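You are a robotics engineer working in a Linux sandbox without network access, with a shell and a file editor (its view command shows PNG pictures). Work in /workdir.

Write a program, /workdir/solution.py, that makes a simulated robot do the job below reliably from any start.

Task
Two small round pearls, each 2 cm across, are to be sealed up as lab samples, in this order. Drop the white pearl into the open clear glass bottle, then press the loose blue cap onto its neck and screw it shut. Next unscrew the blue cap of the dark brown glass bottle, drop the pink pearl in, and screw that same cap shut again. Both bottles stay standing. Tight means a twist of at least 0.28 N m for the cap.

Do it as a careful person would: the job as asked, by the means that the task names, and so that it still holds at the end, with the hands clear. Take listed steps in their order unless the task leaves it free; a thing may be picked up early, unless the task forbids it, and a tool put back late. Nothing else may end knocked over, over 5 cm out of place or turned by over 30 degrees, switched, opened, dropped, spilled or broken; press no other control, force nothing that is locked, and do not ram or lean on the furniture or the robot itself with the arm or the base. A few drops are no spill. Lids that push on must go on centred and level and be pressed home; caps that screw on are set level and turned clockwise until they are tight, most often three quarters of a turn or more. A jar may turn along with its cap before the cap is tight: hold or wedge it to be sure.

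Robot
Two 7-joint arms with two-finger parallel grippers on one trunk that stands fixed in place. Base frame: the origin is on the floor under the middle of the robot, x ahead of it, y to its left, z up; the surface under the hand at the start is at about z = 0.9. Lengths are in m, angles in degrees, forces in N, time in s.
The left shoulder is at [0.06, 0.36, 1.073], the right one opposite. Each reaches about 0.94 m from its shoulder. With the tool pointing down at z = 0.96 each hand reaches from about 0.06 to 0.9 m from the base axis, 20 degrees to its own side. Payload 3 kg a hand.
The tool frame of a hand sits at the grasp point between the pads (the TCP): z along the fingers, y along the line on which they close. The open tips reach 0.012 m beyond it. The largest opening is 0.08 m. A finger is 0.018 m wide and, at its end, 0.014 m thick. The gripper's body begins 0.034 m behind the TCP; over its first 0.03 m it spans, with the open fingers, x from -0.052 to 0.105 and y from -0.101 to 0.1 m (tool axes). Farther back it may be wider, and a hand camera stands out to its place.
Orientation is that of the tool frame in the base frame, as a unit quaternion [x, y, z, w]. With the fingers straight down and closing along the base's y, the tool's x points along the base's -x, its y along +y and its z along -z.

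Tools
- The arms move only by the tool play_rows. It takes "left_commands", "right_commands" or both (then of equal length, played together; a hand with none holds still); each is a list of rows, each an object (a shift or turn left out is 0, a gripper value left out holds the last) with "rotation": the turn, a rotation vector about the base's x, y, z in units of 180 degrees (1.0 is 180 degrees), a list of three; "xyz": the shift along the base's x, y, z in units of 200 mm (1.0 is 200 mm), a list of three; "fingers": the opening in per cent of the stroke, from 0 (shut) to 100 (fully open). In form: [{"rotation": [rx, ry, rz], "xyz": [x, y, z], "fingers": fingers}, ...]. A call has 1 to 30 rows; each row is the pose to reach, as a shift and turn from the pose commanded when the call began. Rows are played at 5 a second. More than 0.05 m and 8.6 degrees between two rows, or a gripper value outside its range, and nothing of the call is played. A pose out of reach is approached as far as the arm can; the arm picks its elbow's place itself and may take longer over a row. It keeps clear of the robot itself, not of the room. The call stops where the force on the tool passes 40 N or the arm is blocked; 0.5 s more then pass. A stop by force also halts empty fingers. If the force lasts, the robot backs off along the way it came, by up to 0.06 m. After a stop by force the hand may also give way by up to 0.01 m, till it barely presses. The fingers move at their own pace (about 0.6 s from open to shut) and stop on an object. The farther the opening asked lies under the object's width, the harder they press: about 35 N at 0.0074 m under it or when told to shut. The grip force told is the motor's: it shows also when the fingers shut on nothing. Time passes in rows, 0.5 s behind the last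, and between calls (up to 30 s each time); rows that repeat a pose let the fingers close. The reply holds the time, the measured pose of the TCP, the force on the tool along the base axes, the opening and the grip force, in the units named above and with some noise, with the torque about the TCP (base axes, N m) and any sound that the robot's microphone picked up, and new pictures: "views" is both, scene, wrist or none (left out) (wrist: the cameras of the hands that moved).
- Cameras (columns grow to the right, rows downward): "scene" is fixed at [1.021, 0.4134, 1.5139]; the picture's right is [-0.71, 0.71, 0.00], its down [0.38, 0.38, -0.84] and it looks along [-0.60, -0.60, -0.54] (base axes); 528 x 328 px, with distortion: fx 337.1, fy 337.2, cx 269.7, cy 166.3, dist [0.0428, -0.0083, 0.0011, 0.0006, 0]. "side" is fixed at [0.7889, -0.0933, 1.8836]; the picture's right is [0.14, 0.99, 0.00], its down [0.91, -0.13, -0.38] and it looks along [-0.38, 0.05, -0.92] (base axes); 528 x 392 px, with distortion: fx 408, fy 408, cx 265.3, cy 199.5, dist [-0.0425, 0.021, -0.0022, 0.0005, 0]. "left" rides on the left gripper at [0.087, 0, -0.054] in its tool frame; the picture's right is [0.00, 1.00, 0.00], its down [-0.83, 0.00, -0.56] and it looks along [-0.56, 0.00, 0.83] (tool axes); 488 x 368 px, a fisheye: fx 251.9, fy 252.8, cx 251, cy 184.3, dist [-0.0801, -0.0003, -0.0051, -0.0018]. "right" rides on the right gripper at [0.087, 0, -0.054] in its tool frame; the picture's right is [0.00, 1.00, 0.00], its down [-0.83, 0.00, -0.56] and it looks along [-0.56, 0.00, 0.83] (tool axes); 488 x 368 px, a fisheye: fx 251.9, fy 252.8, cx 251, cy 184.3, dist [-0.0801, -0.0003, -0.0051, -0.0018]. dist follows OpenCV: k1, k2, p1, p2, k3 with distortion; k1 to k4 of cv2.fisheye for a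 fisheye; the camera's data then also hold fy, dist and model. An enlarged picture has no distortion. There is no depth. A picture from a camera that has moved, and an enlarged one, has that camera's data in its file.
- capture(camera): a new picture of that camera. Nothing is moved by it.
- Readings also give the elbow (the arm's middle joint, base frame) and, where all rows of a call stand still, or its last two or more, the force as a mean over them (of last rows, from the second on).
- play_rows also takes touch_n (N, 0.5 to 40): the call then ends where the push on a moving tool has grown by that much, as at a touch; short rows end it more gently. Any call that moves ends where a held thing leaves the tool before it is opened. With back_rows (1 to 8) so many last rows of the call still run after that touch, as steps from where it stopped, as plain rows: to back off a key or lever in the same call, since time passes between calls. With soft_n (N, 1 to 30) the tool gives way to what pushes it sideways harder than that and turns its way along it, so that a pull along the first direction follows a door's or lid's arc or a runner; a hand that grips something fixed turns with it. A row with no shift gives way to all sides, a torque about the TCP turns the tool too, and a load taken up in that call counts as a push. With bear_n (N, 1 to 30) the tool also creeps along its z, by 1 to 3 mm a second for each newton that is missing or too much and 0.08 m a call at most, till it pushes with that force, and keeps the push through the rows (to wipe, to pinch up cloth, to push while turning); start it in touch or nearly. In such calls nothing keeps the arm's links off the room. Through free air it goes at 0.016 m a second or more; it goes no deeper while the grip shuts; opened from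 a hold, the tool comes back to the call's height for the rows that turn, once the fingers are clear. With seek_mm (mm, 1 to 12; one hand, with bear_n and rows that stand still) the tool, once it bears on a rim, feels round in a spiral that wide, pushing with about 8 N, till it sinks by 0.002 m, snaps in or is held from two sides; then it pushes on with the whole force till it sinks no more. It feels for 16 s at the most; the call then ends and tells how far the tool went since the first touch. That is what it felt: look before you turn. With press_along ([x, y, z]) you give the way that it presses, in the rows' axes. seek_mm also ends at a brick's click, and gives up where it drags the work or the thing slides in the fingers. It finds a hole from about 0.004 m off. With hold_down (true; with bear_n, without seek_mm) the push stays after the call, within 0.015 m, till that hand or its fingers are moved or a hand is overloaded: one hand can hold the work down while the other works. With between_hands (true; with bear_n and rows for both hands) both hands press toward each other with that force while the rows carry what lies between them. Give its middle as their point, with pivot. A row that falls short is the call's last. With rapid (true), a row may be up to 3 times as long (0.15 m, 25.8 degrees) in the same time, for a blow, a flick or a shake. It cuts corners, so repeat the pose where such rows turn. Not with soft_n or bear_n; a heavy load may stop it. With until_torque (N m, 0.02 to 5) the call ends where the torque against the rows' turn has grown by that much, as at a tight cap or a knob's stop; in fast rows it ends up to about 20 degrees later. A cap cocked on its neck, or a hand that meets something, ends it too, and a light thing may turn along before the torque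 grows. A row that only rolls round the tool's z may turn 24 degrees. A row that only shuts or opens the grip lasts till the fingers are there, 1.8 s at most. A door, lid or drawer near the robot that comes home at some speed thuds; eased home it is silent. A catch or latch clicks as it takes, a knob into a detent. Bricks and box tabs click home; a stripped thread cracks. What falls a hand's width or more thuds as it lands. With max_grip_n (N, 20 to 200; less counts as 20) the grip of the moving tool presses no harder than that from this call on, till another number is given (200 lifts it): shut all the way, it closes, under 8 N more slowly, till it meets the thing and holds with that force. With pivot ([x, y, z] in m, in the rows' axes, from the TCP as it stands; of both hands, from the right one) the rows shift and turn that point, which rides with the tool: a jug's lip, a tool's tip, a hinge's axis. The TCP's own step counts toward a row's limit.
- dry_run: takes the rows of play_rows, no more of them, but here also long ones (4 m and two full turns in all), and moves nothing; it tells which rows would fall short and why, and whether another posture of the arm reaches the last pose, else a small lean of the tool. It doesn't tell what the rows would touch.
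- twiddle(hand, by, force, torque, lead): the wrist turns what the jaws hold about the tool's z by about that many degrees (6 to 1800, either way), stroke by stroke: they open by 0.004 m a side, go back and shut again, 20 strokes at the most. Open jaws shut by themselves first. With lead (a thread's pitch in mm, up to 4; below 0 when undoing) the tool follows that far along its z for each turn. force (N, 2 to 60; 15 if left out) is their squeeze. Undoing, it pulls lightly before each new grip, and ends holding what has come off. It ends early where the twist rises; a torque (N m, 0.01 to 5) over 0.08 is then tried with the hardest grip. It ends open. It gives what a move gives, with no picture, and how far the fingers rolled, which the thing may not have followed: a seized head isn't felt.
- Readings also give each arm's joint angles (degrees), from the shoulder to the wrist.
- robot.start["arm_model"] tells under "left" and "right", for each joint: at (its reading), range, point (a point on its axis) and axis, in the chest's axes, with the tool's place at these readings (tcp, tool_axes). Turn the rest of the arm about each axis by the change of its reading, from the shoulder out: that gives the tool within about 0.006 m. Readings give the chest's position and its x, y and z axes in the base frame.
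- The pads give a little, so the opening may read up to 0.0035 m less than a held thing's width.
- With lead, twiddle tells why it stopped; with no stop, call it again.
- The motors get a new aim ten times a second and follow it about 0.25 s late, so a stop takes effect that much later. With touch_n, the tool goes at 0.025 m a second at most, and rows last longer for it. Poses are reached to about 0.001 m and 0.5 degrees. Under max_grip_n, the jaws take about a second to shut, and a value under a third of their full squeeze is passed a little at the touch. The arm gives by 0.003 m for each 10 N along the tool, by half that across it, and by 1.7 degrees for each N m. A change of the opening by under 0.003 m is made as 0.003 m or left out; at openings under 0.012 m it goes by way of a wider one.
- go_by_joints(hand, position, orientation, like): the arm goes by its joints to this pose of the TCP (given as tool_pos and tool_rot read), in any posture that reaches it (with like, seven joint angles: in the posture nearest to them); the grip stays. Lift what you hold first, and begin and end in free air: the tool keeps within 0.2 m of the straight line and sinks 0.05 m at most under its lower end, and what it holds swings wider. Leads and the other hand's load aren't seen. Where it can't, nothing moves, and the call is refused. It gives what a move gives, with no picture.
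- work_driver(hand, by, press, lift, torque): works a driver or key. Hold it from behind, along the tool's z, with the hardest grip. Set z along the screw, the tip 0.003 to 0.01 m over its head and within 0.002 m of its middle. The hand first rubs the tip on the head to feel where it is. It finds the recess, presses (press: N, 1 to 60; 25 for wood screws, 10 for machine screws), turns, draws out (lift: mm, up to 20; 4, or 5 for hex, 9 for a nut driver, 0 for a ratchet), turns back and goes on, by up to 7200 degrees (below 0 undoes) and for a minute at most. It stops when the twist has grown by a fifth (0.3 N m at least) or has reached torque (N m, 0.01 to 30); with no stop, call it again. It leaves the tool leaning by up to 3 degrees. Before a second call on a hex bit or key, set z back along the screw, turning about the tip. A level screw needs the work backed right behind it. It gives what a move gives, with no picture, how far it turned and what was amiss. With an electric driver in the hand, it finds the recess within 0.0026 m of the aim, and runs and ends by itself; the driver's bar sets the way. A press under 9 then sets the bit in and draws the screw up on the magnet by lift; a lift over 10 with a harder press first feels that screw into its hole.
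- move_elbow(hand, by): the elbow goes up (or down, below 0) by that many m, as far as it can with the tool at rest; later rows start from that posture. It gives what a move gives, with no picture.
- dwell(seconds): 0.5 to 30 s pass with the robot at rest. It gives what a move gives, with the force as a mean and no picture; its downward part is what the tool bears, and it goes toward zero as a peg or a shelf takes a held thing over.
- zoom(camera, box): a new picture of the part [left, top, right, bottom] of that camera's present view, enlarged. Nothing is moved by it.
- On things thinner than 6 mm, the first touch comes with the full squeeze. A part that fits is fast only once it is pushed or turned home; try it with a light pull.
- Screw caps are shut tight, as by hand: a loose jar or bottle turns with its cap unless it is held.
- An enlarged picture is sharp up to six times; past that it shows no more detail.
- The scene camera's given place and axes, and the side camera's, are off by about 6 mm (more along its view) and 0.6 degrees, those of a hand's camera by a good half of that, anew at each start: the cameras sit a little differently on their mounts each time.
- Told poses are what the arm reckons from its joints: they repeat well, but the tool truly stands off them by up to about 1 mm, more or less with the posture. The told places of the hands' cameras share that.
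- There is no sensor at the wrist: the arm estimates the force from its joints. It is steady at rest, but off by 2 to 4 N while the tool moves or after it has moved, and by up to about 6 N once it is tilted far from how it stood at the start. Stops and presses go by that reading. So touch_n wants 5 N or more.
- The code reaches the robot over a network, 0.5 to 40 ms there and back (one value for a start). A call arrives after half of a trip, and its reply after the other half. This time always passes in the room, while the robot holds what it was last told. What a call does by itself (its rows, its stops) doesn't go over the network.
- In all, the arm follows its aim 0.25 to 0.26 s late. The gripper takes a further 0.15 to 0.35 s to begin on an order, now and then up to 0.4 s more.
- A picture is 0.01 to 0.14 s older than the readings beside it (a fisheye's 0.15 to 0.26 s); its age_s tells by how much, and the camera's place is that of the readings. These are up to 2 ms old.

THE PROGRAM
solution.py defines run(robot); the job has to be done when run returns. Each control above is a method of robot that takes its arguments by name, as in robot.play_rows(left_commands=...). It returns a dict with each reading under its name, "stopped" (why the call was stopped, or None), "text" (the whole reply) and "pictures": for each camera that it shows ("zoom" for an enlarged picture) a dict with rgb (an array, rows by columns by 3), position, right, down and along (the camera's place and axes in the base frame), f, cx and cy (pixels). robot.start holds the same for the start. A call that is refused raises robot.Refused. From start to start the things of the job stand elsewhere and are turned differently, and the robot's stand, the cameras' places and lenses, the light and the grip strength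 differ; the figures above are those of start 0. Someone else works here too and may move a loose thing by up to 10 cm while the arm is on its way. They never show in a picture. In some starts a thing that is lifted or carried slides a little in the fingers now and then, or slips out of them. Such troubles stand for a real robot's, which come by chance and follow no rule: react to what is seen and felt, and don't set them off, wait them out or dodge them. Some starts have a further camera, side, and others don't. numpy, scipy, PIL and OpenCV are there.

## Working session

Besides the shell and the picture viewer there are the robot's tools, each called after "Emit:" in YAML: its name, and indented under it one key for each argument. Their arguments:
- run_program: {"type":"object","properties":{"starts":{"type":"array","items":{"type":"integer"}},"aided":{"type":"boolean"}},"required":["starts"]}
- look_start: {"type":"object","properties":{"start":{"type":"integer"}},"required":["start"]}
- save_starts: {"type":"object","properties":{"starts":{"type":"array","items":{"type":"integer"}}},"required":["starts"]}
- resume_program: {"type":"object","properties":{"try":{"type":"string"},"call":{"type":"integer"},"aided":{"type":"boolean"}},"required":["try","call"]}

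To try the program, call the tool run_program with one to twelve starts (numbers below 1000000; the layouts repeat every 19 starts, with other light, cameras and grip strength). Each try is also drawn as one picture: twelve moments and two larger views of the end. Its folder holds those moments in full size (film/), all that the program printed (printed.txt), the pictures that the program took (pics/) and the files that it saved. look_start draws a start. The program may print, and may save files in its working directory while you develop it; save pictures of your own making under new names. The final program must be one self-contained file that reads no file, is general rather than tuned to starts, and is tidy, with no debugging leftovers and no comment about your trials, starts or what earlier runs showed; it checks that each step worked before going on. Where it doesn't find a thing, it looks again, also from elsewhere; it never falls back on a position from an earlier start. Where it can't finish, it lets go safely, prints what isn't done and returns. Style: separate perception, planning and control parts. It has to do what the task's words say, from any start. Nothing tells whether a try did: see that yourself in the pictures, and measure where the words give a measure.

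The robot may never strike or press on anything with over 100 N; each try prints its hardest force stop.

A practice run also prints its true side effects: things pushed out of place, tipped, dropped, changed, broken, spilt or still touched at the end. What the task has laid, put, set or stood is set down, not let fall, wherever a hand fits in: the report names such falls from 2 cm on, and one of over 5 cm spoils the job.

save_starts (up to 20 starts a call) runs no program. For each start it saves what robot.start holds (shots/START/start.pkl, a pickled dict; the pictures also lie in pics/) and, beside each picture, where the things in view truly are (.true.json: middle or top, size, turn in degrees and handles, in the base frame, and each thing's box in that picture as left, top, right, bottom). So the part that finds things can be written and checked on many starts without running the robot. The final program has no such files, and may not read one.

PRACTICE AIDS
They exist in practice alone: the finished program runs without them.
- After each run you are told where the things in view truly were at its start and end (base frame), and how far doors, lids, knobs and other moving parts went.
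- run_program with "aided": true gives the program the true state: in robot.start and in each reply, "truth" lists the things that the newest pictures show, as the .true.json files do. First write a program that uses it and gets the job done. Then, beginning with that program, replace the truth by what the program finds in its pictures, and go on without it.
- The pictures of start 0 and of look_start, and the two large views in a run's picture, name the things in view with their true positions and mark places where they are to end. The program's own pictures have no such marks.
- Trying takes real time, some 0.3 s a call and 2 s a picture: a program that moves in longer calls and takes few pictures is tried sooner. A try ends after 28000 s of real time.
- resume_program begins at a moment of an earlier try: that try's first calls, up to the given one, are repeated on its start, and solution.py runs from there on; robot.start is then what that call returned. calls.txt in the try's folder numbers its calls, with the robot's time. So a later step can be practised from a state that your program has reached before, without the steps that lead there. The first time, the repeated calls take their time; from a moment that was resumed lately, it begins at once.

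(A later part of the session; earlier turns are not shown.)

```bash
cd /workdir; cat src/d_control.py; cat build.sh; cat dev/x_neg.py; cat dev/x_res.py
```

```text
# ------------------------------------------------------------------------------------------------- control

GENTLE_GRIP, FIRM_GRIP, FULL_GRIP = 20, 30, 200


class Hand:
    """One arm's gripper and camera."""

    def __init__(self, robot, side, readings):
        self.robot, self.side, self.readings = robot, side, readings
        self.arm = Arm(robot.start, side)
        self.mount = np.zeros(6)  # the camera's shift and turn from where it is told to be
        self.gain = None  # and its white balance, which is taken from the first wide view
        self.load = None  # the loose thing that it carries
        self.grasp = None  # how that sits between the fingers, if it is a cap
        self.way_out = []  # places that lead back to free air, the last one first
        self._steady = False
        self._lens = robot.start["pictures"][side]
        self._lens_axes = {axis: self._lens[axis] @ self.rot for axis in ("right", "down", "along")}
        self.camera = (self._lens["position"] - self.pos) @ self.rot  # in the tool frame

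    def _reading(self, name):
        return np.array(self.readings[f"{self.side}_{name}"], float)

    pos = property(lambda self: self._reading("tool_pos"))
    rot = property(lambda self: Rotation.from_quat(self._reading("tool_rot")).as_matrix())
    joints = property(lambda self: self._reading("joint angles"))
    width = property(lambda self: float(self._reading("width")))
    squeeze = property(lambda self: float(self._reading("grasp_force")))
    torque = property(lambda self: self._reading("ft_torque") @ UP)

    def is_at(self, posture):
        pos, rot = self.arm.tool(posture)
        return (np.linalg.norm(self.pos - pos) < 0.005 and np.abs(self.rot - rot).max() < 0.03
                and np.abs(self.joints - posture).max() < 20)

    def _ask(self, control, **arguments):
        try:
            return control(**arguments)
        except self.robot.Refused as refusal:
            raise Mishap(f"a call for the {self.side} arm was refused: {refusal}") from refusal

    def _call(self, control, may_stop=False, **arguments):
        """Make a move and keep its readings. Tells whether it was stopped, which is a mishap unless expected."""
        reply = self._ask(control, **arguments)
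        self.readings.update(reply)
        self._steady = False
        if self.load is not None and (self.width < self.load.width - 0.008 or self.squeeze < 3):
            lost, self.load = self.load, None
            raise Mishap(f"the {lost.name} slipped out of the {self.side} hand")
        if reply["stopped"] and not may_stop:
            raise Mishap(f"the {self.side} hand was stopped: {reply['stopped']}")
        return bool(reply["stopped"])

    def _play(self, rows, **options):
        return self._call(self.robot.play_rows, **{f"{self.side}_commands": rows}, **options)

    def step(self, shift=(0, 0, 0), spin=(0, 0, 0), pace=(0.03, 8), **options):
        """Shift, and turn by a rotation vector, at most at this pace (m and degrees) a row."""
        shift, spin = np.array(shift, float), np.array(spin, float)
        count = int(np.clip(np.ceil(max(np.linalg.norm(shift) / pace[0], np.linalg.norm(spin) / pace[1])), 1, 30))
        return self._play([{"xyz": (shift * k / count / 0.2).tolist(), "rotation": (spin * k / count / 180).tolist()}
                           for k in range(1, count + 1)], **options)

    def move(self, pos, rot=None, **options):
        spin = np.zeros(3) if rot is None else Rotation.from_matrix(rot @ self.rot.T).as_rotvec(degrees=True)
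        return self.step(pos - self.pos, spin, **options)

    def screw(self, angle, **options):
        """Turn counter-clockwise, as seen from above, and follow a cap's thread."""
        return self.step(THREAD_PITCH * angle / 360 * UP, angle * UP, **options)

    def settle(self, pos, rot=None, within=0.0012):
        """Correct the small error that a move leaves; by a part of it at a time, since short moves overshoot."""
        for _ in range(6):
            if apart(pos, self.pos) < within and abs(pos[2] - self.pos[2]) < max(within, 0.0012):
                return
            self.move(self.pos + 0.7 * (pos - self.pos), rot)
        if np.linalg.norm(pos - self.pos) > within + 0.002:
            raise Mishap(f"the {self.side} hand did not reach its place")

    def advance(self, pos, rot, guarded=False, within=0.0015):
        """Go on along an approach and keep the way back. A guarded move is slow and stops at a touch."""
        self.way_out.append(self.pos)
        self.move(pos, rot, **({"pace": (0.005, 4), "touch_n": 10} if guarded else {}))
        self.settle(pos, rot, within)

    def back_out(self):
        while self.way_out:
            self.move(self.way_out[-1], pace=(0.02, 8))
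            self.way_out.pop()

    def travel(self, postures):
        for q in postures:
            pos, rot = self.arm.tool(q)
            self._call(self.robot.go_by_joints, hand=self.side, position=pos[0].tolist(),
                       orientation=Rotation.from_matrix(rot[0]).as_quat().tolist(), like=q.tolist())

    def open(self, width):
        self.load = None
        if abs(self.width - width) > 0.002:
            self._play([{"fingers": 100 * width / FULLY_OPEN}] * 2)

    def grip(self, width, force):
        """Shut the fingers, which must meet something of this width."""
        self._play([{"fingers": 0}] * 3, max_grip_n=force)
        if not -0.005 < self.width - width < 0.0035:
            raise Mishap(f"the {self.side} hand shut to {self.width:.4f} m, not on a thing {width:.4f} m wide")

    def press(self, force, **options):
        """Creep along the fingers until they push with this force."""
        self._play([{"xyz": [0, 0, 0]}] * 12, may_stop=True, bear_n=force, **options)

    def pause(self):
        """Wait till the readings are steady and the camera has caught up with the last move."""
        if not self._steady:
            self._call(self.robot.dwell, seconds=0.5)
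        self._steady = True

    def wide_view(self):
        self.pause()
        picture = self._ask(self.robot.capture, camera=self.side)["pictures"][self.side]
        if self.gain is None:
            self.gain = white_balance(View(picture, self.mount))
        return View(picture, self.mount, self.gain)

    def close_view(self, point, radius):
        """An enlarged view of the ball round a point."""
        self.pause()
        lens = {**self._lens, **{name: self.rot @ axis for name, axis in self._lens_axes.items()},
                "position": self.pos + self.rot @ self.camera}
        view = View(lens, self.mount)
        size = np.array(view.rgb.shape[1::-1])
        half = np.clip(np.arcsin(min(radius / np.linalg.norm(point - view.origin), 1)) * lens["f"], 40, 150)
        middle = np.clip(view.project(point), half, size - half)
        box = np.r_[middle - half, middle + half].astype(int).tolist()
        picture = self._ask(self.robot.zoom, camera=self.side, box=box)["pictures"]["zoom"]
        return View(picture, self.mount, self.gain)
#!/bin/bash
cd /workdir
if [ "$1" = final ]; then cat src/[a-e]_*.py > solution.py; else cat src/[a-e]_*.py dev/tail.py $2 > solution.py; fi
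python3 -m py_compile solution.py && wc -l solution.py
def _main(robot):
    job=Job(robot)
    job.let_go()
    job.attempt("prep",job.prepare)
    job.survey()
    def scan(views):
        for look in (WHITE_PEARL,PINK_PEARL):
            for place,clearest in likely_places(list(views),look,count=8):
                for view in clearest[:1]:
                    job.sight(views[view],look,place)
    scan({h.wide_view():h for h in job.hands})
    for lookout,hand in product(LOOKOUTS,job.hands):
        if way:=job.best_way(hand,[lookout_way(hand.arm,*lookout)]):
            job.travel(hand,way.postures[0]); scan({hand.wide_view():hand}); job.travel(hand,hand.arm.rest)
def _main(robot):
    job=Job(robot)
    job.white.on_table=False; job.cap.on_table=False; job.clear.look=CAPPED_BOTTLE
    for h,m in zip(job.hands,[[-1.5, -1.7, -1.0, 0.05, 0.16, 0.08], [-2.3, -1.9, 2.0, -0.07, 0.33, 0.19]]): h.mount=np.r_[np.array(m[:3])/1000,np.radians(m[3:])]
    steps=job.steps()
    job.steps=lambda:[("prep",lambda:job.survey(job.clear,job.brown,job.pink))]+steps[3:4]
    job.run()
```

```bash
cd /workdir; cat src/e_job.py
```

```text
# ------------------------------------------------------------------------------------------------- the job

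ATTEMPTS = 10
TIGHT_TWIST = 0.45  # as the arms read it; less their error, that is still above the 0.28 N m asked for
AMPLE_TWIST = 0.6
FINE_TURN = 1.5
CARRY_LIFT = 0.005
NEAR_HOME = 0.038  # a bottle that was carried off ends at most this far from where it stood
SLIDES = ((0, 0, 0), (0, 0, 0.009), (0.008, 0, 0), (-0.008, 0, 0))  # of a cap between the fingers, in the tool frame


class Job:
    def __init__(self, robot):
        readings = dict(robot.start)
        self.hands = [Hand(robot, side, readings) for side in SIDES]
        self.arms = [hand.arm for hand in self.hands]
        self.clear = Thing("clear bottle", OPEN_BOTTLE, 2 * BOTTLE_RADIUS, dark_glass=False)
        self.brown = Thing("brown bottle", CAPPED_BOTTLE, 2 * BOTTLE_RADIUS, dark_glass=True)
        self.cap = Thing("cap", LOOSE_CAP, 2 * CAP_RADIUS)  # whichever cap is off its bottle
        self.white = Thing("white pearl", WHITE_PEARL, 2 * PEARL_RADIUS)
        self.pink = Thing("pink pearl", PINK_PEARL, 2 * PEARL_RADIUS)
        uncharted = np.zeros(WORK_AREA.xy.shape[:2])
        self.table = Table([self.clear, self.brown, self.cap, self.white, self.pink], uncharted, uncharted)
        self.holder = None  # the hand that holds a bottle
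        self.last_way = None  # of the step under way
        self.homes = {}  # where the bottles that were carried off stood before

    def steps(self):
        return [("find the things and check the hand cameras", self.prepare),
                ("drop the white pearl into the clear bottle", lambda: self.drop(self.white, self.clear)),
                ("screw the loose cap onto the clear bottle", lambda: self.close(self.clear)),
                ("unscrew the brown bottle's cap", lambda: self.uncap(self.brown)),
                ("drop the pink pearl into the brown bottle", lambda: self.drop(self.pink, self.brown)),
                ("screw the brown bottle shut again", lambda: self.close(self.brown)),
                ("put back the bottles that had to be moved", self.put_back)]

    def run(self):
        self.let_go()
        steps = self.steps()
        for k, (what, step) in enumerate(steps):
            if not self.attempt(what, step):
                print("Not done: " + "; ".join(what for what, _ in steps[k:]) + ".")
                return
        print("Both pearls are sealed in their bottles.")

    def attempt(self, what, step):
        for _ in range(ATTEMPTS):
            try:
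                step()
                return True
            except Mishap as mishap:
                print(f"Trying to {what}: {mishap}.")
                if self.last_way:
                    self.table.failed_ways.append(self.last_way)
            finally:
                self.last_way = None
                self.let_go()
        return False

    def let_go(self):
        """Put down what is carried, release what is held and park both arms."""
        for hand in sorted(self.hands, key=lambda h: h is self.holder):
            for _ in range(3):
                try:
                    self.withdraw(hand)
                    break
                except Mishap as mishap:
                    print(f"While letting go: {mishap}.")

    def withdraw(self, hand):
        if hand.load is not None:
            hand.back_out()
            self.put_down(hand)
        if hand is self.holder:
            hand.open(FULLY_OPEN)
            self.holder = None
        elif hand.way_out:
            hand.open(min(max(hand.width + 0.012, 0.04), FULLY_OPEN))
        hand.back_out()
        hand.open(FULLY_OPEN)
        self.travel(hand, hand.arm.rest)

    # Keeping track of the things

    def survey(self, *needed):
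        """Look over the table from the parked hands. Needed things that don't show from there are searched for."""
        views = {hand.wide_view(): hand for hand in self.hands}
        missing = [thing for thing in self.table.things if thing.on_table and not self.spot(thing, views)]
        for thing in needed:
            if thing in missing:
                self.locate(thing)
        self.table.chart(views)

    def locate(self, thing):
        if not self.search(thing):
            raise Mishap(f"the {thing.name} is nowhere to be seen")

    def search(self, thing):
        """Look for a thing from where the hands are, and then from other places. Tells whether it was found."""
        free = [hand for hand in self.hands if hand is not self.holder]
        if self.spot(thing, {hand.wide_view(): hand for hand in free}):
            return True
        for lookout, hand in product(LOOKOUTS, free):
            if hand.load is None and (way := self.best_way(hand, [lookout_way(hand.arm, *lookout)])):
                self.travel(hand, way.postures[0])
                found = self.spot(thing, {hand.wide_view(): hand})
                self.travel(hand, hand.arm.rest)
                if found:
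                    return True
        return False

    def spot(self, thing, views):
        """Check the likely places of a thing in enlarged views, and note where it is. Tells whether it was found."""
        looks = sorted((OPEN_BOTTLE, CAPPED_BOTTLE), key=lambda look: look is not thing.look)
        for look in looks if thing.is_bottle else [thing.look]:
            likely = likely_places(list(views), look)
            if thing.place is not None and look is thing.look:
                last = at_height(thing.place, look.height)
                likely.insert(0, (last, sorted((view for view in views if view.shows(last)),
                                               key=lambda view: view.pixel_size(last))))
            for place, clearest in likely:
                if self.table.is_taken(place, but=thing):
                    continue
                for view in clearest:
                    if thing.is_bottle and is_dark_glass(view, place) != thing.dark_glass:
                        continue
                    if seen := self.sight(views[view], look, place):
                        thing.note(seen)
                        return True
        return False

    def sight(self, hand, look, place):
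        """A sighting of a thing near this place, in an enlarged view of this hand; None if it isn't there."""
        expected = at_height(place, look.height)
        return measure(hand.close_view(expected, look.size + 0.025), look, expected, 0.02)

    def confirm(self, hand, thing):
        """Whether a hand sees the thing about where it was; its exact place is noted."""
        if seen := self.sight(hand, thing.look, thing.place):
            thing.note(seen)
        return seen is not None

    def has_moved(self, thing):
        """Whether a free hand, from afar, sees the thing at another place than the one noted."""
        noted = replace(thing)
        if self.search(thing) and not thing.lies_like(noted):
            return True
        thing.place = noted.place
        return False

    def check_grasp(self, hand):
        """Measure how the carried cap sits between the fingers. Tells whether it could be seen well enough."""
        expected = hand.pos + hand.rot @ hand.grasp.centre
        view = hand.close_view(expected, LOOSE_CAP.size + 0.012)
        rot = hand.rot @ turn((0, 1, 0), -hand.grasp.tilt)
        fits = [fit_outline(view, LOOSE_CAP, expected + hand.rot @ slide, rot, hand.rot[:, 1]) for slide in SLIDES]
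        if seen := max(filter(None, fits), key=lambda fit: fit.share, default=None):
            hand.grasp = Grasp((seen.centre - hand.pos) @ hand.rot, -seen.rot[:, 2] @ hand.rot)
        return seen is not None

    # Getting there

    def partner(self, hand):
        return self.hands[1 - self.hands.index(hand)]

    def hand_of(self, way):
        return self.hands[self.arms.index(way.arm)]

    def room(self, hand, but=None):
        other = self.partner(hand)
        return self.table.room(other.arm, other.joints, but)

    def best_way(self, hand, ways, thing=None):
        return next(iter(cheapest(ways, self.room(hand, but=thing))), None)

    def fetching_hand(self, thing, bottle=None):
        """The hand that best gets at a thing; if possible one that can also bring it over this bottle."""
        def effort(hand):
            pick = self.best_way(hand, pick_ways(hand.arm, thing), thing)
            drop = bottle and self.best_way(hand, drop_ways(hand.arm, bottle.place), bottle)
            return pick is None, drop is None, sum(way.cost for way in (pick, drop) if way)
        return min(self.hands, key=effort)

    def travel(self, hand, posture):
        if hand.is_at(posture):
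            return
        postures = route(hand.arm, self.room(hand), hand.joints, posture, FULLY_OPEN)
        if postures is None:
            raise Mishap(f"no free path was found for the {hand.side} arm")
        hand.travel(postures)

    def approach(self, hand, thing, plan, way=None):
        """Take a hand to the second stop of a planned way, looking at the thing from both stops.

        If the thing doesn't lie as it did, it is sought and the way planned anew. Gives the way, moved onto the thing.
        """
        for _ in range(3):
            way, planned = way or plan(), replace(thing)
            if way is None:
                raise Mishap(f"the {hand.side} hand has no free way to the {thing.name}")
            self.last_way = way
            if hand.load is None:
                hand.open(way.opening)
            self.travel(hand, way.postures[0])
            if not self.confirm(hand, thing) and not self.has_moved(thing):
                self.travel(hand, way.postures[0])
            if thing.lies_like(planned):
                hand.advance(way.shifted(thing.place - planned.place).stops[1], way.rot)
                view_is_blocked = hand.load is self.cap
                found = view_is_blocked or self.confirm(hand, thing)
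                if found and thing.lies_like(planned):
                    return way.shifted(thing.place - planned.place)
                hand.back_out()
                if not found:
                    self.table.failed_ways.append(way)
                    self.locate(thing)
            way = None
        raise Mishap(f"the {thing.name} is not where it was seen")

    def reach_top(self, hand, bottle):
        """Take the free hand over the held bottle, whose top must still be where it was before the grip."""
        stood = bottle.place
        way = self.approach(hand, bottle, lambda: self.best_way(
            hand, twist_ways(hand.arm, bottle.place, self.holder.rot), bottle))
        if apart(bottle.place, stood) > 0.005:
            raise Mishap(f"the {bottle.name} stands askew in the holding hand")
        return way

    # Handling the things

    def calibrate(self, hand):
        """Find how the hand's camera sits on its mount, by looking at the nearer bottle's top from several poses."""
        bottle = min((self.clear, self.brown), key=lambda b: apart(b.place, hand.arm.shoulder))
        way = self.approach(hand, bottle, lambda: self.best_way(hand, calibration_ways(hand.arm, bottle.place)))
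        sightings = []
        for stop, swings in ((1, -1), (2, 0), (2, 2), (1, 0)):
            hand.step(way.stops[stop] - hand.pos, swings * way.swing * UP)
            sightings.append(self.sight(hand, bottle.look, bottle.place))
            if sightings[-1] is None:
                raise Mishap(f"the {bottle.name} is not where it was seen")
        mount = calibrate(sightings)
        if mount is None:
            raise Mishap(f"the {hand.side} camera's views of the {bottle.name} disagree")
        hand.mount = mount
        hand.way_out.clear()
        self.withdraw(hand)

    def pick(self, hand, thing):
        way = self.approach(hand, thing, lambda: self.best_way(hand, pick_ways(hand.arm, thing), thing))
        hand.advance(way.stops[-1], way.rot, guarded=True, within=0.001)
        hand.grip(thing.width, GENTLE_GRIP)
        hand.load, hand.grasp, thing.place = thing, Grasp(CAP_IN_HAND, thing.axis @ hand.rot), None
        hand.back_out()

    def put_down(self, hand):
        """Set the hand's load on a free spot."""
        thing = hand.load
        if thing is self.cap and thing.is_upright:
            self.check_grasp(hand)
        spots = spots_for(self.table, hand.arm, thing, hand.pos)
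        if thing is self.cap and self.holder is None:
            bottle = self.clear if self.clear.look is OPEN_BOTTLE else self.brown
            spots = chain(handy_spots(spots, self.table, self.arms, bottle, thing), spots)
        for spot in spots:
            if way := self.best_way(hand, put_ways(hand.arm, thing, spot, hand.grasp)):
                break
        else:
            raise Mishap(f"no free spot was found for the {thing.name}")
        self.travel(hand, way.postures[0])
        hand.advance(way.stops[1], way.rot)
        if thing is self.cap:
            thing.axis = hand.rot @ hand.grasp.axis
        self.release(hand, way)
        thing.place = spot
        hand.back_out()

    def release(self, hand, way):
        """Lower the load until it touches the table, and let go. If it clings to a pad, it is wiped off there."""
        thing = hand.load
        for wipe in (0, 0.01, -0.01):
            hand.advance(way.stops[-1] + 0.024 * UP, way.rot, guarded=True)
            hand.step(-0.028 * UP, pace=(0.0015, 4), touch_n=7, may_stop=True)
            hand.open(way.opening)
            if wipe:
                hand.step(wipe * hand.rot[:, 1], pace=(0.002, 4), bear_n=10, may_stop=True)
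            hand.move(hand.way_out.pop(), way.rot, pace=(0.02, 8))
            hand.open(0.7 * thing.width)
            if hand.width < 0.85 * thing.width:
                return
            hand.load = thing
        raise Mishap(f"the {thing.name} clings to the {hand.side} hand")

    def shift(self, hand, cap):
        """Take the loose cap up and put it down where it is handy, turned toward upright if it has fallen over."""
        self.pick(hand, cap)
        self.withdraw(hand)
        self.survey(cap)

    def stand_up(self, cap):
        for _ in range(4):
            self.lay_bare(cap)
            if cap.is_upright:
                return
            self.shift(self.fetching_hand(cap), cap)
        raise Mishap("the cap does not come to lie with its top up")

    def lay_bare(self, thing):
        """If neither hand gets at a pearl or the loose cap, carry the bottles that stand in the way a little off."""
        for _ in range(3):
            if best_pick(self.table, self.arms, thing):
                return
            plan = plan_carry_off(self.table, self.arms, (self.clear, self.brown), thing)
            if plan is None:
                break
            self.carry(*plan)
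        raise Mishap(f"neither hand gets at the {thing.name}")

    def make_room(self, bottle):
        """Move the loose cap if that is enough to let a bottle be held and worked, or else the bottle itself."""
        cap = self.cap
        for hand in self.hands:
            if cap.on_table and self.best_way(hand, pick_ways(hand.arm, cap), cap):
                spots = handy_spots(spots_for(self.table, hand.arm, cap, cap.place), self.table, self.arms, bottle, cap)
                if next(spots, None) is not None:
                    return self.shift(hand, cap)
        if way := plan_carry_to_hold(self.table, self.arms, bottle, cap):
            return self.carry(bottle, way)
        if not cap.on_table:
            raise Mishap(f"there is no room to hold the {bottle.name}")
        return self.shift(self.fetching_hand(cap), cap)

    def carry(self, bottle, way):
        """Move a bottle a short way, barely off the table."""
        hand = self.hand_of(way)
        way = self.approach(hand, bottle, lambda: None, way)
        top, spot, clear = way.stops[-3:]
        self.homes.setdefault(bottle, bottle.place)
        hand.advance(top, way.rot, guarded=True, within=0.001)
        hand.grip(2 * (CAP_RADIUS if bottle.look is CAPPED_BOTTLE else MOUTH_RADII[1]), GENTLE_GRIP)
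        try:
            hand.move(top + CARRY_LIFT * UP, way.rot, pace=(0.002, 4))
            hand.move(spot + CARRY_LIFT * UP, way.rot, pace=(0.005, 4), touch_n=12)
        finally:
            bottle.place = hand.pos[:2]
            hand.way_out = [at_height(hand.pos, clear[2])]
            hand.move(at_height(hand.pos, top[2] - 0.001), pace=(0.001, 4), touch_n=7, may_stop=True)
        self.withdraw(hand)
        self.survey(bottle)

    def hold(self, bottle):
        """Take a bottle round its body with one hand. Gives the other hand, which can then work its cap."""
        for _ in range(3):
            if way := best_hold(self.table, self.arms, bottle):
                break
            self.make_room(bottle)
        else:
            raise Mishap(f"there is no room to hold the {bottle.name}")
        hand = self.hand_of(way)
        worker = self.partner(hand)
        way = self.approach(hand, bottle, lambda: plan_hold(self.table, hand.arm, worker.arm, bottle), way)
        self.holder = hand
        hand.advance(way.stops[2], way.rot, guarded=True)
        if self.has_moved(bottle):
            raise Mishap(f"the {bottle.name} is not where it was seen")
        hand.advance(way.stops[3], way.rot, guarded=True, within=0.001)
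        hand.grip(bottle.width, FULL_GRIP)
        return worker

    def seat(self, hand, way, bottle):
        """Press the carried cap onto the held bottle's neck, and let go of it there."""
        if not self.check_grasp(hand) or abs(hand.grasp.tilt) > 10 or hand.grasp.centre[2] > 0.015:
            raise Mishap("the cap sits askew between the fingers")
        rot = way.rot @ turn((0, 1, 0), hand.grasp.tilt)
        on_rim = at_height(bottle.place, BOTTLE_TOP + CAP_HEIGHT / 2) - rot @ hand.grasp.centre
        hand.advance(on_rim + 0.006 * UP, rot, within=0.0005)
        over_neck = on_rim[2] - 0.009
        hand.press(12)
        if hand.pos[2] > over_neck:
            hand.grip(2 * CAP_RADIUS, FULL_GRIP)
            hand.press(12, seek_mm=5)
        if hand.pos[2] > over_neck:
            raise Mishap("the cap does not go down over the neck")
        hand.open(way.opening)
        self.cap.on_table, bottle.look = False, CAPPED_BOTTLE
        hand.settle(way.stops[-1], way.rot)

    def regrip(self, hand, way, side, force):
        """Take a new grip on the cap, with the hand turned to one side. Gives the twist that is read without load."""
        hand.open(way.opening)
        rot = turn(UP, side * HALF_STROKE) @ way.rot
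        hand.move(way.stops[-1], rot)
        hand.settle(way.stops[-1], rot)
        idle = self.twist(hand)
        hand.grip(2 * CAP_RADIUS, force)
        if abs(self.holder.width - 2 * BOTTLE_RADIUS) > 0.005:
            raise Mishap("the bottle has shifted in the holding hand")
        return idle

    def twist(self, hand):
        """The clockwise twist on the cap, as the mean of what the two hands feel."""
        return (hand.torque - self.holder.torque) / 2

    def run_down(self, hand, way, force):
        """Turn the cap clockwise by one stroke. Tells whether it resisted before the stroke's end."""
        self.regrip(hand, way, 1, force)
        return hand.screw(-2 * HALF_STROKE, pace=(0.01, 4), until_torque=0.35, may_stop=True)

    def tighten(self, hand, way):
        """Run the cap down in strokes until it resists, then draw it up in small steps. Tells whether it got tight."""
        force = FIRM_GRIP
        for stroke in range(12):
            if not self.run_down(hand, way, GENTLE_GRIP if stroke < 4 else FIRM_GRIP):
                continue
            idle = self.regrip(hand, way, 1, force)
            for _ in range(int(2 * HALF_STROKE / FINE_TURN)):
                hand.screw(-FINE_TURN)
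                if self.twist(hand) - idle > AMPLE_TWIST:
                    break
            if self.twist(hand) - idle > TIGHT_TWIST:
                return True
            force = FULL_GRIP
        return False

    def take_off(self, hand, way, bottle):
        """From above the held bottle, unscrew its cap and put it on the table.

        A cap that sits loose may be caught at the thread's start, so it is first turned on a little.
        """
        seen = self.sight(hand, CAPPED_BOTTLE, bottle.place)
        hand.advance(way.stops[-1], way.rot, guarded=True)
        if seen is None or seen.rise > CAPPED_BOTTLE.loose_rise / 2:
            self.run_down(hand, way, GENTLE_GRIP)
        for force in [FULL_GRIP] * 2 + [GENTLE_GRIP] * 6:
            self.regrip(hand, way, -1, force)
            hand.screw(2 * HALF_STROKE, pace=(0.01, 6))
        if hand.step(0.022 * UP, pace=(0.002, 8), touch_n=9, may_stop=True):
            raise Mishap("the cap did not come off")
        hand.load, hand.grasp = self.cap, Grasp(CAP_IN_HAND, UP @ hand.rot)
        self.cap.on_table, self.cap.place, self.cap.axis, bottle.look = True, None, UP, OPEN_BOTTLE
        hand.back_out()
        if not self.confirm(hand, bottle):
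            raise Mishap(f"the {bottle.name} does not look open")
        self.put_down(hand)

    def peek(self, hand, bottle, pearl):
        """Whether the pearl shows through the bottle's mouth, from straight above it or from a little to one side."""
        way = self.best_way(hand, peek_ways(hand.arm, bottle.place, hand.camera))
        if way is None:
            return False
        self.travel(hand, way.postures[0])
        look = BOTTLED[pearl.look]
        for aside in (np.zeros(3), *circle(0.012, count=4)):
            hand.move(way.stops[0] + aside)
            view = hand.close_view(bottle.centre, bottle.look.size)
            if measure(view, look, at_height(bottle.place, look.height), 0.025):
                return True
        return False

    # The steps

    def prepare(self):
        self.survey(*self.table.things)
        for hand in self.hands:
            if not hand.mount.any():
                self.calibrate(hand)

    def drop(self, pearl, bottle):
        """Let a pearl go just over the bottle's mouth. One that slipped on an earlier attempt may already be inside."""
        self.survey(bottle)
        if pearl.place is None and not self.search(pearl):
            nearer = min(self.hands, key=lambda h: apart(bottle.place, h.arm.shoulder))
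            if not self.peek(nearer, bottle, pearl):
                raise Mishap(f"the {pearl.name} is nowhere to be seen")
        else:
            self.lay_bare(pearl)
            hand = self.fetching_hand(pearl, bottle)
            self.pick(hand, pearl)
            way = self.approach(hand, bottle, lambda: self.best_way(hand, drop_ways(hand.arm, bottle.place), bottle))
            hand.advance(way.stops[-1], way.rot, guarded=True)
            hand.open(way.opening)
            hand.back_out()
            if not self.peek(hand, bottle, pearl) and self.search(pearl):
                raise Mishap(f"the {pearl.name} fell beside the {bottle.name}")
        pearl.on_table = False

    def close(self, bottle):
        self.survey(bottle)
        self.cap.on_table = bottle.look is OPEN_BOTTLE
        if self.cap.on_table:
            if self.cap.place is None:
                self.locate(self.cap)
            self.stand_up(self.cap)
        hand = self.hold(bottle)
        if self.cap.on_table:
            self.pick(hand, self.cap)
            if not self.cap.is_upright:
                raise Mishap("the cap does not lie with its top up")
        way = self.reach_top(hand, bottle)
        if self.cap.on_table:
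            self.seat(hand, way, bottle)
        else:
            hand.advance(way.stops[-1], way.rot, guarded=True)
        tight = self.tighten(hand, way)
        hand.open(way.opening)
        hand.back_out()
        seen = self.sight(hand, CAPPED_BOTTLE, bottle.place)
        if seen is None:
            raise Mishap(f"the {bottle.name} does not look shut")
        if not tight or seen.rise > 0.003:
            self.take_off(hand, way, bottle)
            raise Mishap("the cap did not run home on its thread")

    def uncap(self, bottle):
        self.survey(bottle)
        if bottle.look is CAPPED_BOTTLE:
            self.cap.on_table = False
            hand = self.hold(bottle)
            self.take_off(hand, self.reach_top(hand, bottle), bottle)
        self.cap.on_table = True

    def put_back(self):
        for bottle, home in reversed(self.homes.items()):
            self.survey(bottle)
            if apart(bottle.place, home) > NEAR_HOME and (way := plan_return(self.table, self.arms, bottle, home)):
                self.carry(bottle, way)
            if apart(bottle.place, home) > NEAR_HOME:
                raise Mishap(f"the {bottle.name} is not where it stood")


def run(robot):
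    Job(robot).run()
```

```bash
cd /workdir; ./build.sh final; time python3 dev/pe.py 043 2>&1 | cut -c1-200 | tail -30; cat dev/tail.py | head -80
```

```text
1783 solution.py
812
043_start40 82 white r0.65 there True edge False before True now [ 0.631 -0.367] sh 0.81 rise -1.0 az 177 err [5.4 9.9]


# development logging
import pickle as _pk, time as _tm, traceback as _tb
_LOG = open("log.txt", "w")
_ST = {"n": 0, "truth": [], "t": 0, "looks": [], "seen": []}
_NAMES = {id(WHITE_PEARL): "white", id(PINK_PEARL): "pink", id(LOOSE_CAP): "cap", id(CAPPED_BOTTLE): "capped", id(OPEN_BOTTLE): "mouth", **{id(l): "inside" for l in BOTTLED.values()}}
def _log(*a):
    print("[%d %.0fs]" % (_ST["n"], _ST["t"]), *a, file=_LOG, flush=True)
def _true(place, names):
    c = [t for t in _ST["truth"] if "centre" in t and t["name"] in names]
    return min(c, key=lambda t: apart(t["centre"], place), default=None)
def _near(pos):
    return [(t["name"][:3], t["centre"], t["yaw"], t["tilt"]) for t in (_true(pos, [n]) for n in ("cap", "lab bottle")) if t and apart(t["centre"], pos) < 0.1]
class _Spy:
    def __init__(s, robot):
        s._r = robot; s.start = robot.start; s.Refused = robot.Refused
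        for c in SIDES:
            if c not in s.start["pictures"]: s.start["pictures"][c] = robot.capture(camera=c)["pictures"][c]
    def __getattr__(s, name):
        def call(**kw):
            try:
                r = getattr(s._r, name)(**kw)
            except s.Refused as e:
                _log("REFUSED", name, e); raise
            _ST["n"] += 1; _ST["t"] = r.get("time_s", _ST["t"])
            if "truth" in r: _ST["truth"] = r["truth"]
            for t in r.get("truth", []):
                if "centre" in t and t["name"] in ("cap", "lab bottle", "coin pearl"): _ST["seen"].append((_ST["n"], t["name"], t["centre"], t["tilt"], t["yaw"]))
            if name in ("play_rows", "go_by_joints"):
                h = kw.get("hand") or ("left" if "left_commands" in kw else "right")
                R = Rotation.from_quat(r[h + "_tool_rot"]).as_matrix()
                opt = {k: v for k, v in kw.items() if k not in ("hand", "position", "orientation", "like", "left_commands", "right_commands")}
                held = [t for t in r.get("truth", []) if "centre" in t and t["name"] in ("cap", "coin pearl") and np.linalg.norm(np.subtract(t["centre"], r[h + "_tool_pos"])) < 0.03 and r[h + "_grasp_force"] > 5]
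                _log(name[:2], h[0], r[h + "_tool_pos"], "yaw %.1f" % np.degrees(np.arctan2(-R[0, 1], R[1, 1])), "F", r[h + "_wrist_force"], "Tz", r["left_ft_torque"][2], r["right_ft_torque"][2], "w", r[h + "_width"], "g", r[h + "_grasp_force"],
                     *["in %s t%d y%d" % ((1000 * np.subtract(t["centre"], r[h + "_tool_pos"]) @ R).round().astype(int), t["tilt"], t["yaw"]) for t in held],
                     ("q %s" % np.round(r[h + "_joint angles"]).astype(int).tolist()) if "like" in kw else "", ("OFF %s" % np.round(kw["like"]).astype(int).tolist()) if "like" in kw and np.abs(np.subtract(kw["like"], r[h + "_joint angles"])).max() > 15 else "",
                     opt or "", r.get("heard") or "", ("STOP " + r["stopped"][:150]) if r["stopped"] else "", {k: v for k, v in r.items() if "short" in k or "seek" in k or "sank" in k} or "")
            return r
        return call
def _wrap(cls, name, show=None):
    f = getattr(cls, name)
    def g(self, *a, **k):
        _log(">>", name, *[x.name if isinstance(x, Thing) else x.side for x in a if isinstance(x, (Thing, Hand))])
        r = f(self, *a, **k)
        if show: _log("<<", name, show(self, r, *a))
        return r
    setattr(cls, name, g)
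for _n in ("survey", "search", "pick", "put_down", "drop", "hold", "close", "seat", "uncap", "let_go", "carry", "peek", "take_off", "stand_up", "has_moved"):
    _wrap(Job, _n)
_wrap(Job, "calibrate", lambda s, r, h: "%s %s" % ((h.mount[:3] * 1000).round(1), np.degrees(h.mount[3:]).round(2)))
_wrap(Job, "tighten", lambda s, r, *a: "%s %s" % (r, _near(a[0].pos)))
_wrap(Job, "regrip", lambda s, r, *a: "idle %.2f %s" % (r, _near(a[0].pos)))
def _after_approach(s, r, hand, thing, *a):
    if hand.load in (s.white, s.pink):
        v = hand.close_view(hand.pos, 0.03)
        _ST["looks"].append(dict(call=_ST["n"], picture=v.picture, gain=v.gain, origin=v.origin, axes=v.axes, look="held_" + _NAMES[id(hand.load.look)], expected=hand.pos, rot=hand.rot, found=None, truth=_true(hand.pos, ["coin pearl"])))
    return "cost %.1f az %.0f tilt %.0f" % (r.cost, np.degrees(np.arctan2(-r.rot[0, 1], r.rot[1, 1])), np.degrees(np.arcsin(np.clip(r.rot[2, 0], -1, 1))))
_wrap(Job, "approach", _after_approach)
_measure = measure
_vi = View.__init__
def _view_init(s, picture, mount, gain=1):
    _vi(s, picture, mount, gain); s.gain = gain
View.__init__ = _view_init
def measure(view, look, expected, within):
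    c = _measure(view, look, expected, within)
    n = _NAMES.get(id(look), "?")
    t = _true(expected, {"white": ["coin pearl"], "pink": ["coin pearl"], "inside": ["coin pearl"], "mouth": ["lab bottle"]}.get(n, ["cap"]))
    if t and apart(t["centre"], expected) > 0.12: t = None
    _ST["looks"].append(dict(call=_ST["n"], picture=view.picture, gain=view.gain, origin=view.origin, axes=view.axes, look=n, expected=expected, within=within, found=c and c.centre, truth=t))
    _log("see", n, "exp", np.round(expected[:2], 4), "range %.2f" % np.linalg.norm(view.origin - expected), "NONE" if c is None else "%s dz %.1f sh %.2f" % (c.place.round(4), 1000 * c.rise, c.share), "axis %s" % look.axis(c, UP).round(2) if c and n == "cap" else "",
         "" if t is None else "true %s tilt %s" % (t["centre"], t["tilt"]), "" if t is None or c is None else "ERR %s" % (1000 * (c.place - t["centre"][:2])).round(1))
    return c
_grasp = Job.check_grasp
def _check_grasp(self, hand):
    close = hand.close_view
    views = []
    hand.close_view = lambda *a: views.append(close(*a)) or views[-1]
    r = _grasp(self, hand)
    del hand.close_view
real	0m31.150s
user	0m52.509s
sys	0m7.318s
```

```bash
cd /workdir; time python3 dev/pe.py 036 037 038 039 040 041 042 2>&1 | cut -c1-200 | tail -40
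```

```text
692
036_start43 493 pink r0.49 there False edge False before False now [ 0.835 -0.147] sh 0.78 rise 21.5 az 123 err False
036_start80 451 pink r0.47 there False edge False before False now [ 0.834 -0.143] sh 0.71 rise -0.6 az 119 err False
042_start214 125 white r0.53 there True edge True before False now [ 0.609 -0.295] sh 0.89 rise -4.6 az 61 err [ 0.4 -2. ]
042_start214 131 white r0.59 there True edge True before False now [ 0.61  -0.292] sh 0.86 rise -16.3 az 54 err [1.5 0.8]
042_start214 142 white r0.46 there True edge True before False now [ 0.608 -0.294] sh 1.00 rise 0.0 az 54 err [-0.8 -1.2]
042_start214 161 white r0.41 there True edge True before False now [ 0.608 -0.293] sh 1.00 rise -8.4 az 56 err [-1.3  0.3]
042_start214 179 white r0.40 there True edge True before False now [ 0.61  -0.293] sh 1.00 rise -14.8 az 58 err [1.  0.3]
042_start214 309 white r0.53 there True edge True before False now [ 0.609 -0.295] sh 0.93 rise -4.2 az 62 err [ 0.1 -1.9]
042_start214 358 white r0.41 there True edge True before False now [ 0.607 -0.293] sh 1.00 rise -10.2 az 56 err [-1.6  0.2]
042_start214 554 white r0.41 there True edge True before False now [ 0.608 -0.293] sh 1.00 rise -7.6 az 56 err [-1.5  0.5]
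042_start214 913 white r0.87 there True edge True before False now None
real	0m36.201s
user	1m1.960s
sys	0m5.027s
```

```bash
cd /workdir; grep -h 'see inside' runs/042*/log.txt | cut -c1-140 | awk '{print $0}' | head -70; 
```

```text
[84 94s] see inside exp [ 0.6392 -0.0838] range 0.26 [ 0.6396 -0.0834] dz -11.7 sh 0.82  true [0.639, -0.082, 0.911] tilt 0 ERR [ 0.6 -1.4]
[339 458s] see inside exp [0.5465 0.0912] range 0.26 [0.5517 0.0918] dz 15.3 sh 1.00  true [0.552, 0.092, 0.911] tilt 0 ERR [-0.3 -0.2]
[86 102s] see inside exp [0.6587 0.0879] range 0.26 [0.6572 0.0877] dz -3.5 sh 0.99  true [0.657, 0.088, 0.911] tilt 0 ERR [ 0.2 -0.3]
[372 536s] see inside exp [0.5456 0.146 ] range 0.26 [0.5359 0.1512] dz 19.5 sh 1.00  true [0.536, 0.151, 0.915] tilt 90 ERR [-0.1  0.2]
[85 95s] see inside exp [ 0.5845 -0.212 ] range 0.26 [ 0.5862 -0.2128] dz -0.8 sh 1.00  true [0.586, -0.213, 0.911] tilt 0 ERR [0.2 0.2]
[300 426s] see inside exp [ 0.6069 -0.0095] range 0.26 [ 0.6057 -0.0086] dz 10.6 sh 0.92  true [0.607, -0.01, 0.911] tilt 0 ERR [-1.3  1.4]
[84 98s] see inside exp [ 0.5699 -0.3243] range 0.26 NONE  true [0.569, -0.323, 0.911] tilt 0 
[87 100s] see inside exp [ 0.5699 -0.3243] range 0.26 NONE  true [0.569, -0.323, 0.911] tilt 0 
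[90 102s] see inside exp [ 0.5699 -0.3243] range 0.26 NONE  true [0.569, -0.323, 0.911] tilt 0 
[93 104s] see inside exp [ 0.5699 -0.3243] range 0.26 [ 0.5698 -0.3242] dz -12.1 sh 0.81  true [0.569, -0.323, 0.911] tilt 0 ERR [ 0.8 -1.2]
[302 458s] see inside exp [0.6246 0.3531] range 0.25 NONE  true [0.625, 0.353, 0.911] tilt 0 
[305 460s] see inside exp [0.6246 0.3531] range 0.25 NONE  true [0.625, 0.353, 0.911] tilt 0 
[308 462s] see inside exp [0.6246 0.3531] range 0.25 NONE  true [0.625, 0.353, 0.911] tilt 0 
[311 464s] see inside exp [0.6246 0.3531] range 0.25 [0.6244 0.3535] dz 22.8 sh 1.00  true [0.625, 0.353, 0.911] tilt 0 ERR [-0.6  0.5]
[87 97s] see inside exp [0.5724 0.0859] range 0.26 [0.5741 0.0845] dz -11.7 sh 0.92  true [0.574, 0.086, 0.911] tilt 0 ERR [ 0.1 -1.5]
[298 436s] see inside exp [0.6206 0.3417] range 0.26 NONE  true [0.623, 0.358, 0.911] tilt 180 
[301 438s] see inside exp [0.6206 0.3417] range 0.26 NONE  true [0.623, 0.358, 0.911] tilt 180 
[304 440s] see inside exp [0.6206 0.3417] range 0.26 [0.6225 0.358 ] dz 9.2 sh 0.96  true [0.623, 0.358, 0.911] tilt 180 ERR [-0.5 -0. ]
[188 160s] see inside exp [0.5504 0.017 ] range 0.26 NONE   
[191 162s] see inside exp [0.5504 0.017 ] range 0.26 NONE   
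[194 164s] see inside exp [0.5504 0.017 ] range 0.26 NONE   
[197 166s] see inside exp [0.5504 0.017 ] range 0.26 NONE   
[200 168s] see inside exp [0.5504 0.017 ] range 0.26 NONE   
[287 224s] see inside exp [0.5502 0.0168] range 0.26 NONE   
[290 225s] see inside exp [0.5502 0.0168] range 0.26 NONE   
[293 227s] see inside exp [0.5502 0.0168] range 0.26 NONE   
[296 229s] see inside exp [0.5502 0.0168] range 0.26 NONE   
[299 231s] see inside exp [0.5502 0.0168] range 0.26 NONE   
[385 284s] see inside exp [0.5504 0.0167] range 0.26 NONE   
[388 286s] see inside exp [0.5504 0.0167] range 0.26 NONE   
[391 288s] see inside exp [0.5504 0.0167] range 0.26 NONE   
[394 290s] see inside exp [0.5504 0.0167] range 0.26 NONE   
[397 291s] see inside exp [0.5504 0.0167] range 0.26 NONE   
[484 346s] see inside exp [0.5504 0.0168] range 0.26 NONE   
[487 348s] see inside exp [0.5504 0.0168] range 0.26 NONE   
[490 350s] see inside exp [0.5504 0.0168] range 0.26 NONE   
[493 352s] see inside exp [0.5504 0.0168] range 0.26 NONE   
[496 354s] see inside exp [0.5504 0.0168] range 0.26 NONE   
[581 410s] see inside exp [0.5504 0.0171] range 0.26 NONE   
[584 411s] see inside exp [0.5504 0.0171] range 0.26 NONE   
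[587 413s] see inside exp [0.5504 0.0171] range 0.26 NONE   
[590 415s] see inside exp [0.5504 0.0171] range 0.26 NONE   
[593 417s] see inside exp [0.5504 0.0171] range 0.26 NONE   
[679 471s] see inside exp [0.5503 0.017 ] range 0.26 NONE   
[682 472s] see inside exp [0.5503 0.017 ] range 0.26 NONE   
[685 474s] see inside exp [0.5503 0.017 ] range 0.26 NONE   
[688 476s] see inside exp [0.5503 0.017 ] range 0.26 NONE   
[691 478s] see inside exp [0.5503 0.017 ] range 0.26 NONE   
[777 534s] see inside exp [0.5501 0.0171] range 0.26 NONE   
[780 535s] see inside exp [0.5501 0.0171] range 0.26 NONE   
[783 537s] see inside exp [0.5501 0.0171] range 0.26 NONE   
[786 539s] see inside exp [0.5501 0.0171] range 0.26 NONE   
[789 541s] see inside exp [0.5501 0.0171] range 0.26 NONE   
[877 598s] see inside exp [0.5501 0.0172] range 0.26 NONE   
[880 599s] see inside exp [0.5501 0.0172] range 0.26 NONE   
[883 601s] see inside exp [0.5501 0.0172] range 0.26 NONE   
[886 603s] see inside exp [0.5501 0.0172] range 0.26 NONE   
[889 605s] see inside exp [0.5501 0.0172] range 0.26 NONE   
[975 662s] see inside exp [0.5504 0.0171] range 0.26 NONE   
[978 664s] see inside exp [0.5504 0.0171] range 0.26 NONE   
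[981 665s] see inside exp [0.5504 0.0171] range 0.26 NONE   
[984 667s] see inside exp [0.5504 0.0171] range 0.26 NONE   
[987 669s] see inside exp [0.5504 0.0171] range 0.26 NONE   
[104 119s] see inside exp [ 0.5328 -0.0668] range 0.26 NONE  true [0.549, -0.065, 0.911] tilt 0 
[107 121s] see inside exp [ 0.5328 -0.0668] range 0.26 NONE  true [0.549, -0.065, 0.911] tilt 0 
[110 123s] see inside exp [ 0.5328 -0.0668] range 0.26 [ 0.5482 -0.0656] dz 4.5 sh 0.88  true [0.549, -0.065, 0.911] tilt 0 ERR [-0.8 -0.6]
[601 903s] see inside exp [ 0.7213 -0.0468] range 0.26 [ 0.7261 -0.0627] dz 13.7 sh 1.00  true [0.727, -0.062, 0.915] tilt 90 ERR [-0.9 -0.7
[85 103s] see inside exp [ 0.7449 -0.0468] range 0.25 [ 0.7611 -0.0451] dz 0.4 sh 1.00  true [0.761, -0.046, 0.911] tilt 0 ERR [0.1 0.9]
[328 507s] see inside exp [0.7228 0.0986] range 0.26 [0.722 0.1  ] dz 8.6 sh 0.90  true [0.722, 0.099, 0.911] tilt 0 ERR [-0.  1.]
[84 102s] see inside exp [ 0.6633 -0.0471] range 0.26 [ 0.6628 -0.0471] dz -16.2 sh 0.83  true [0.663, -0.046, 0.911] tilt 0 ERR [-0.2 -1.1]
```

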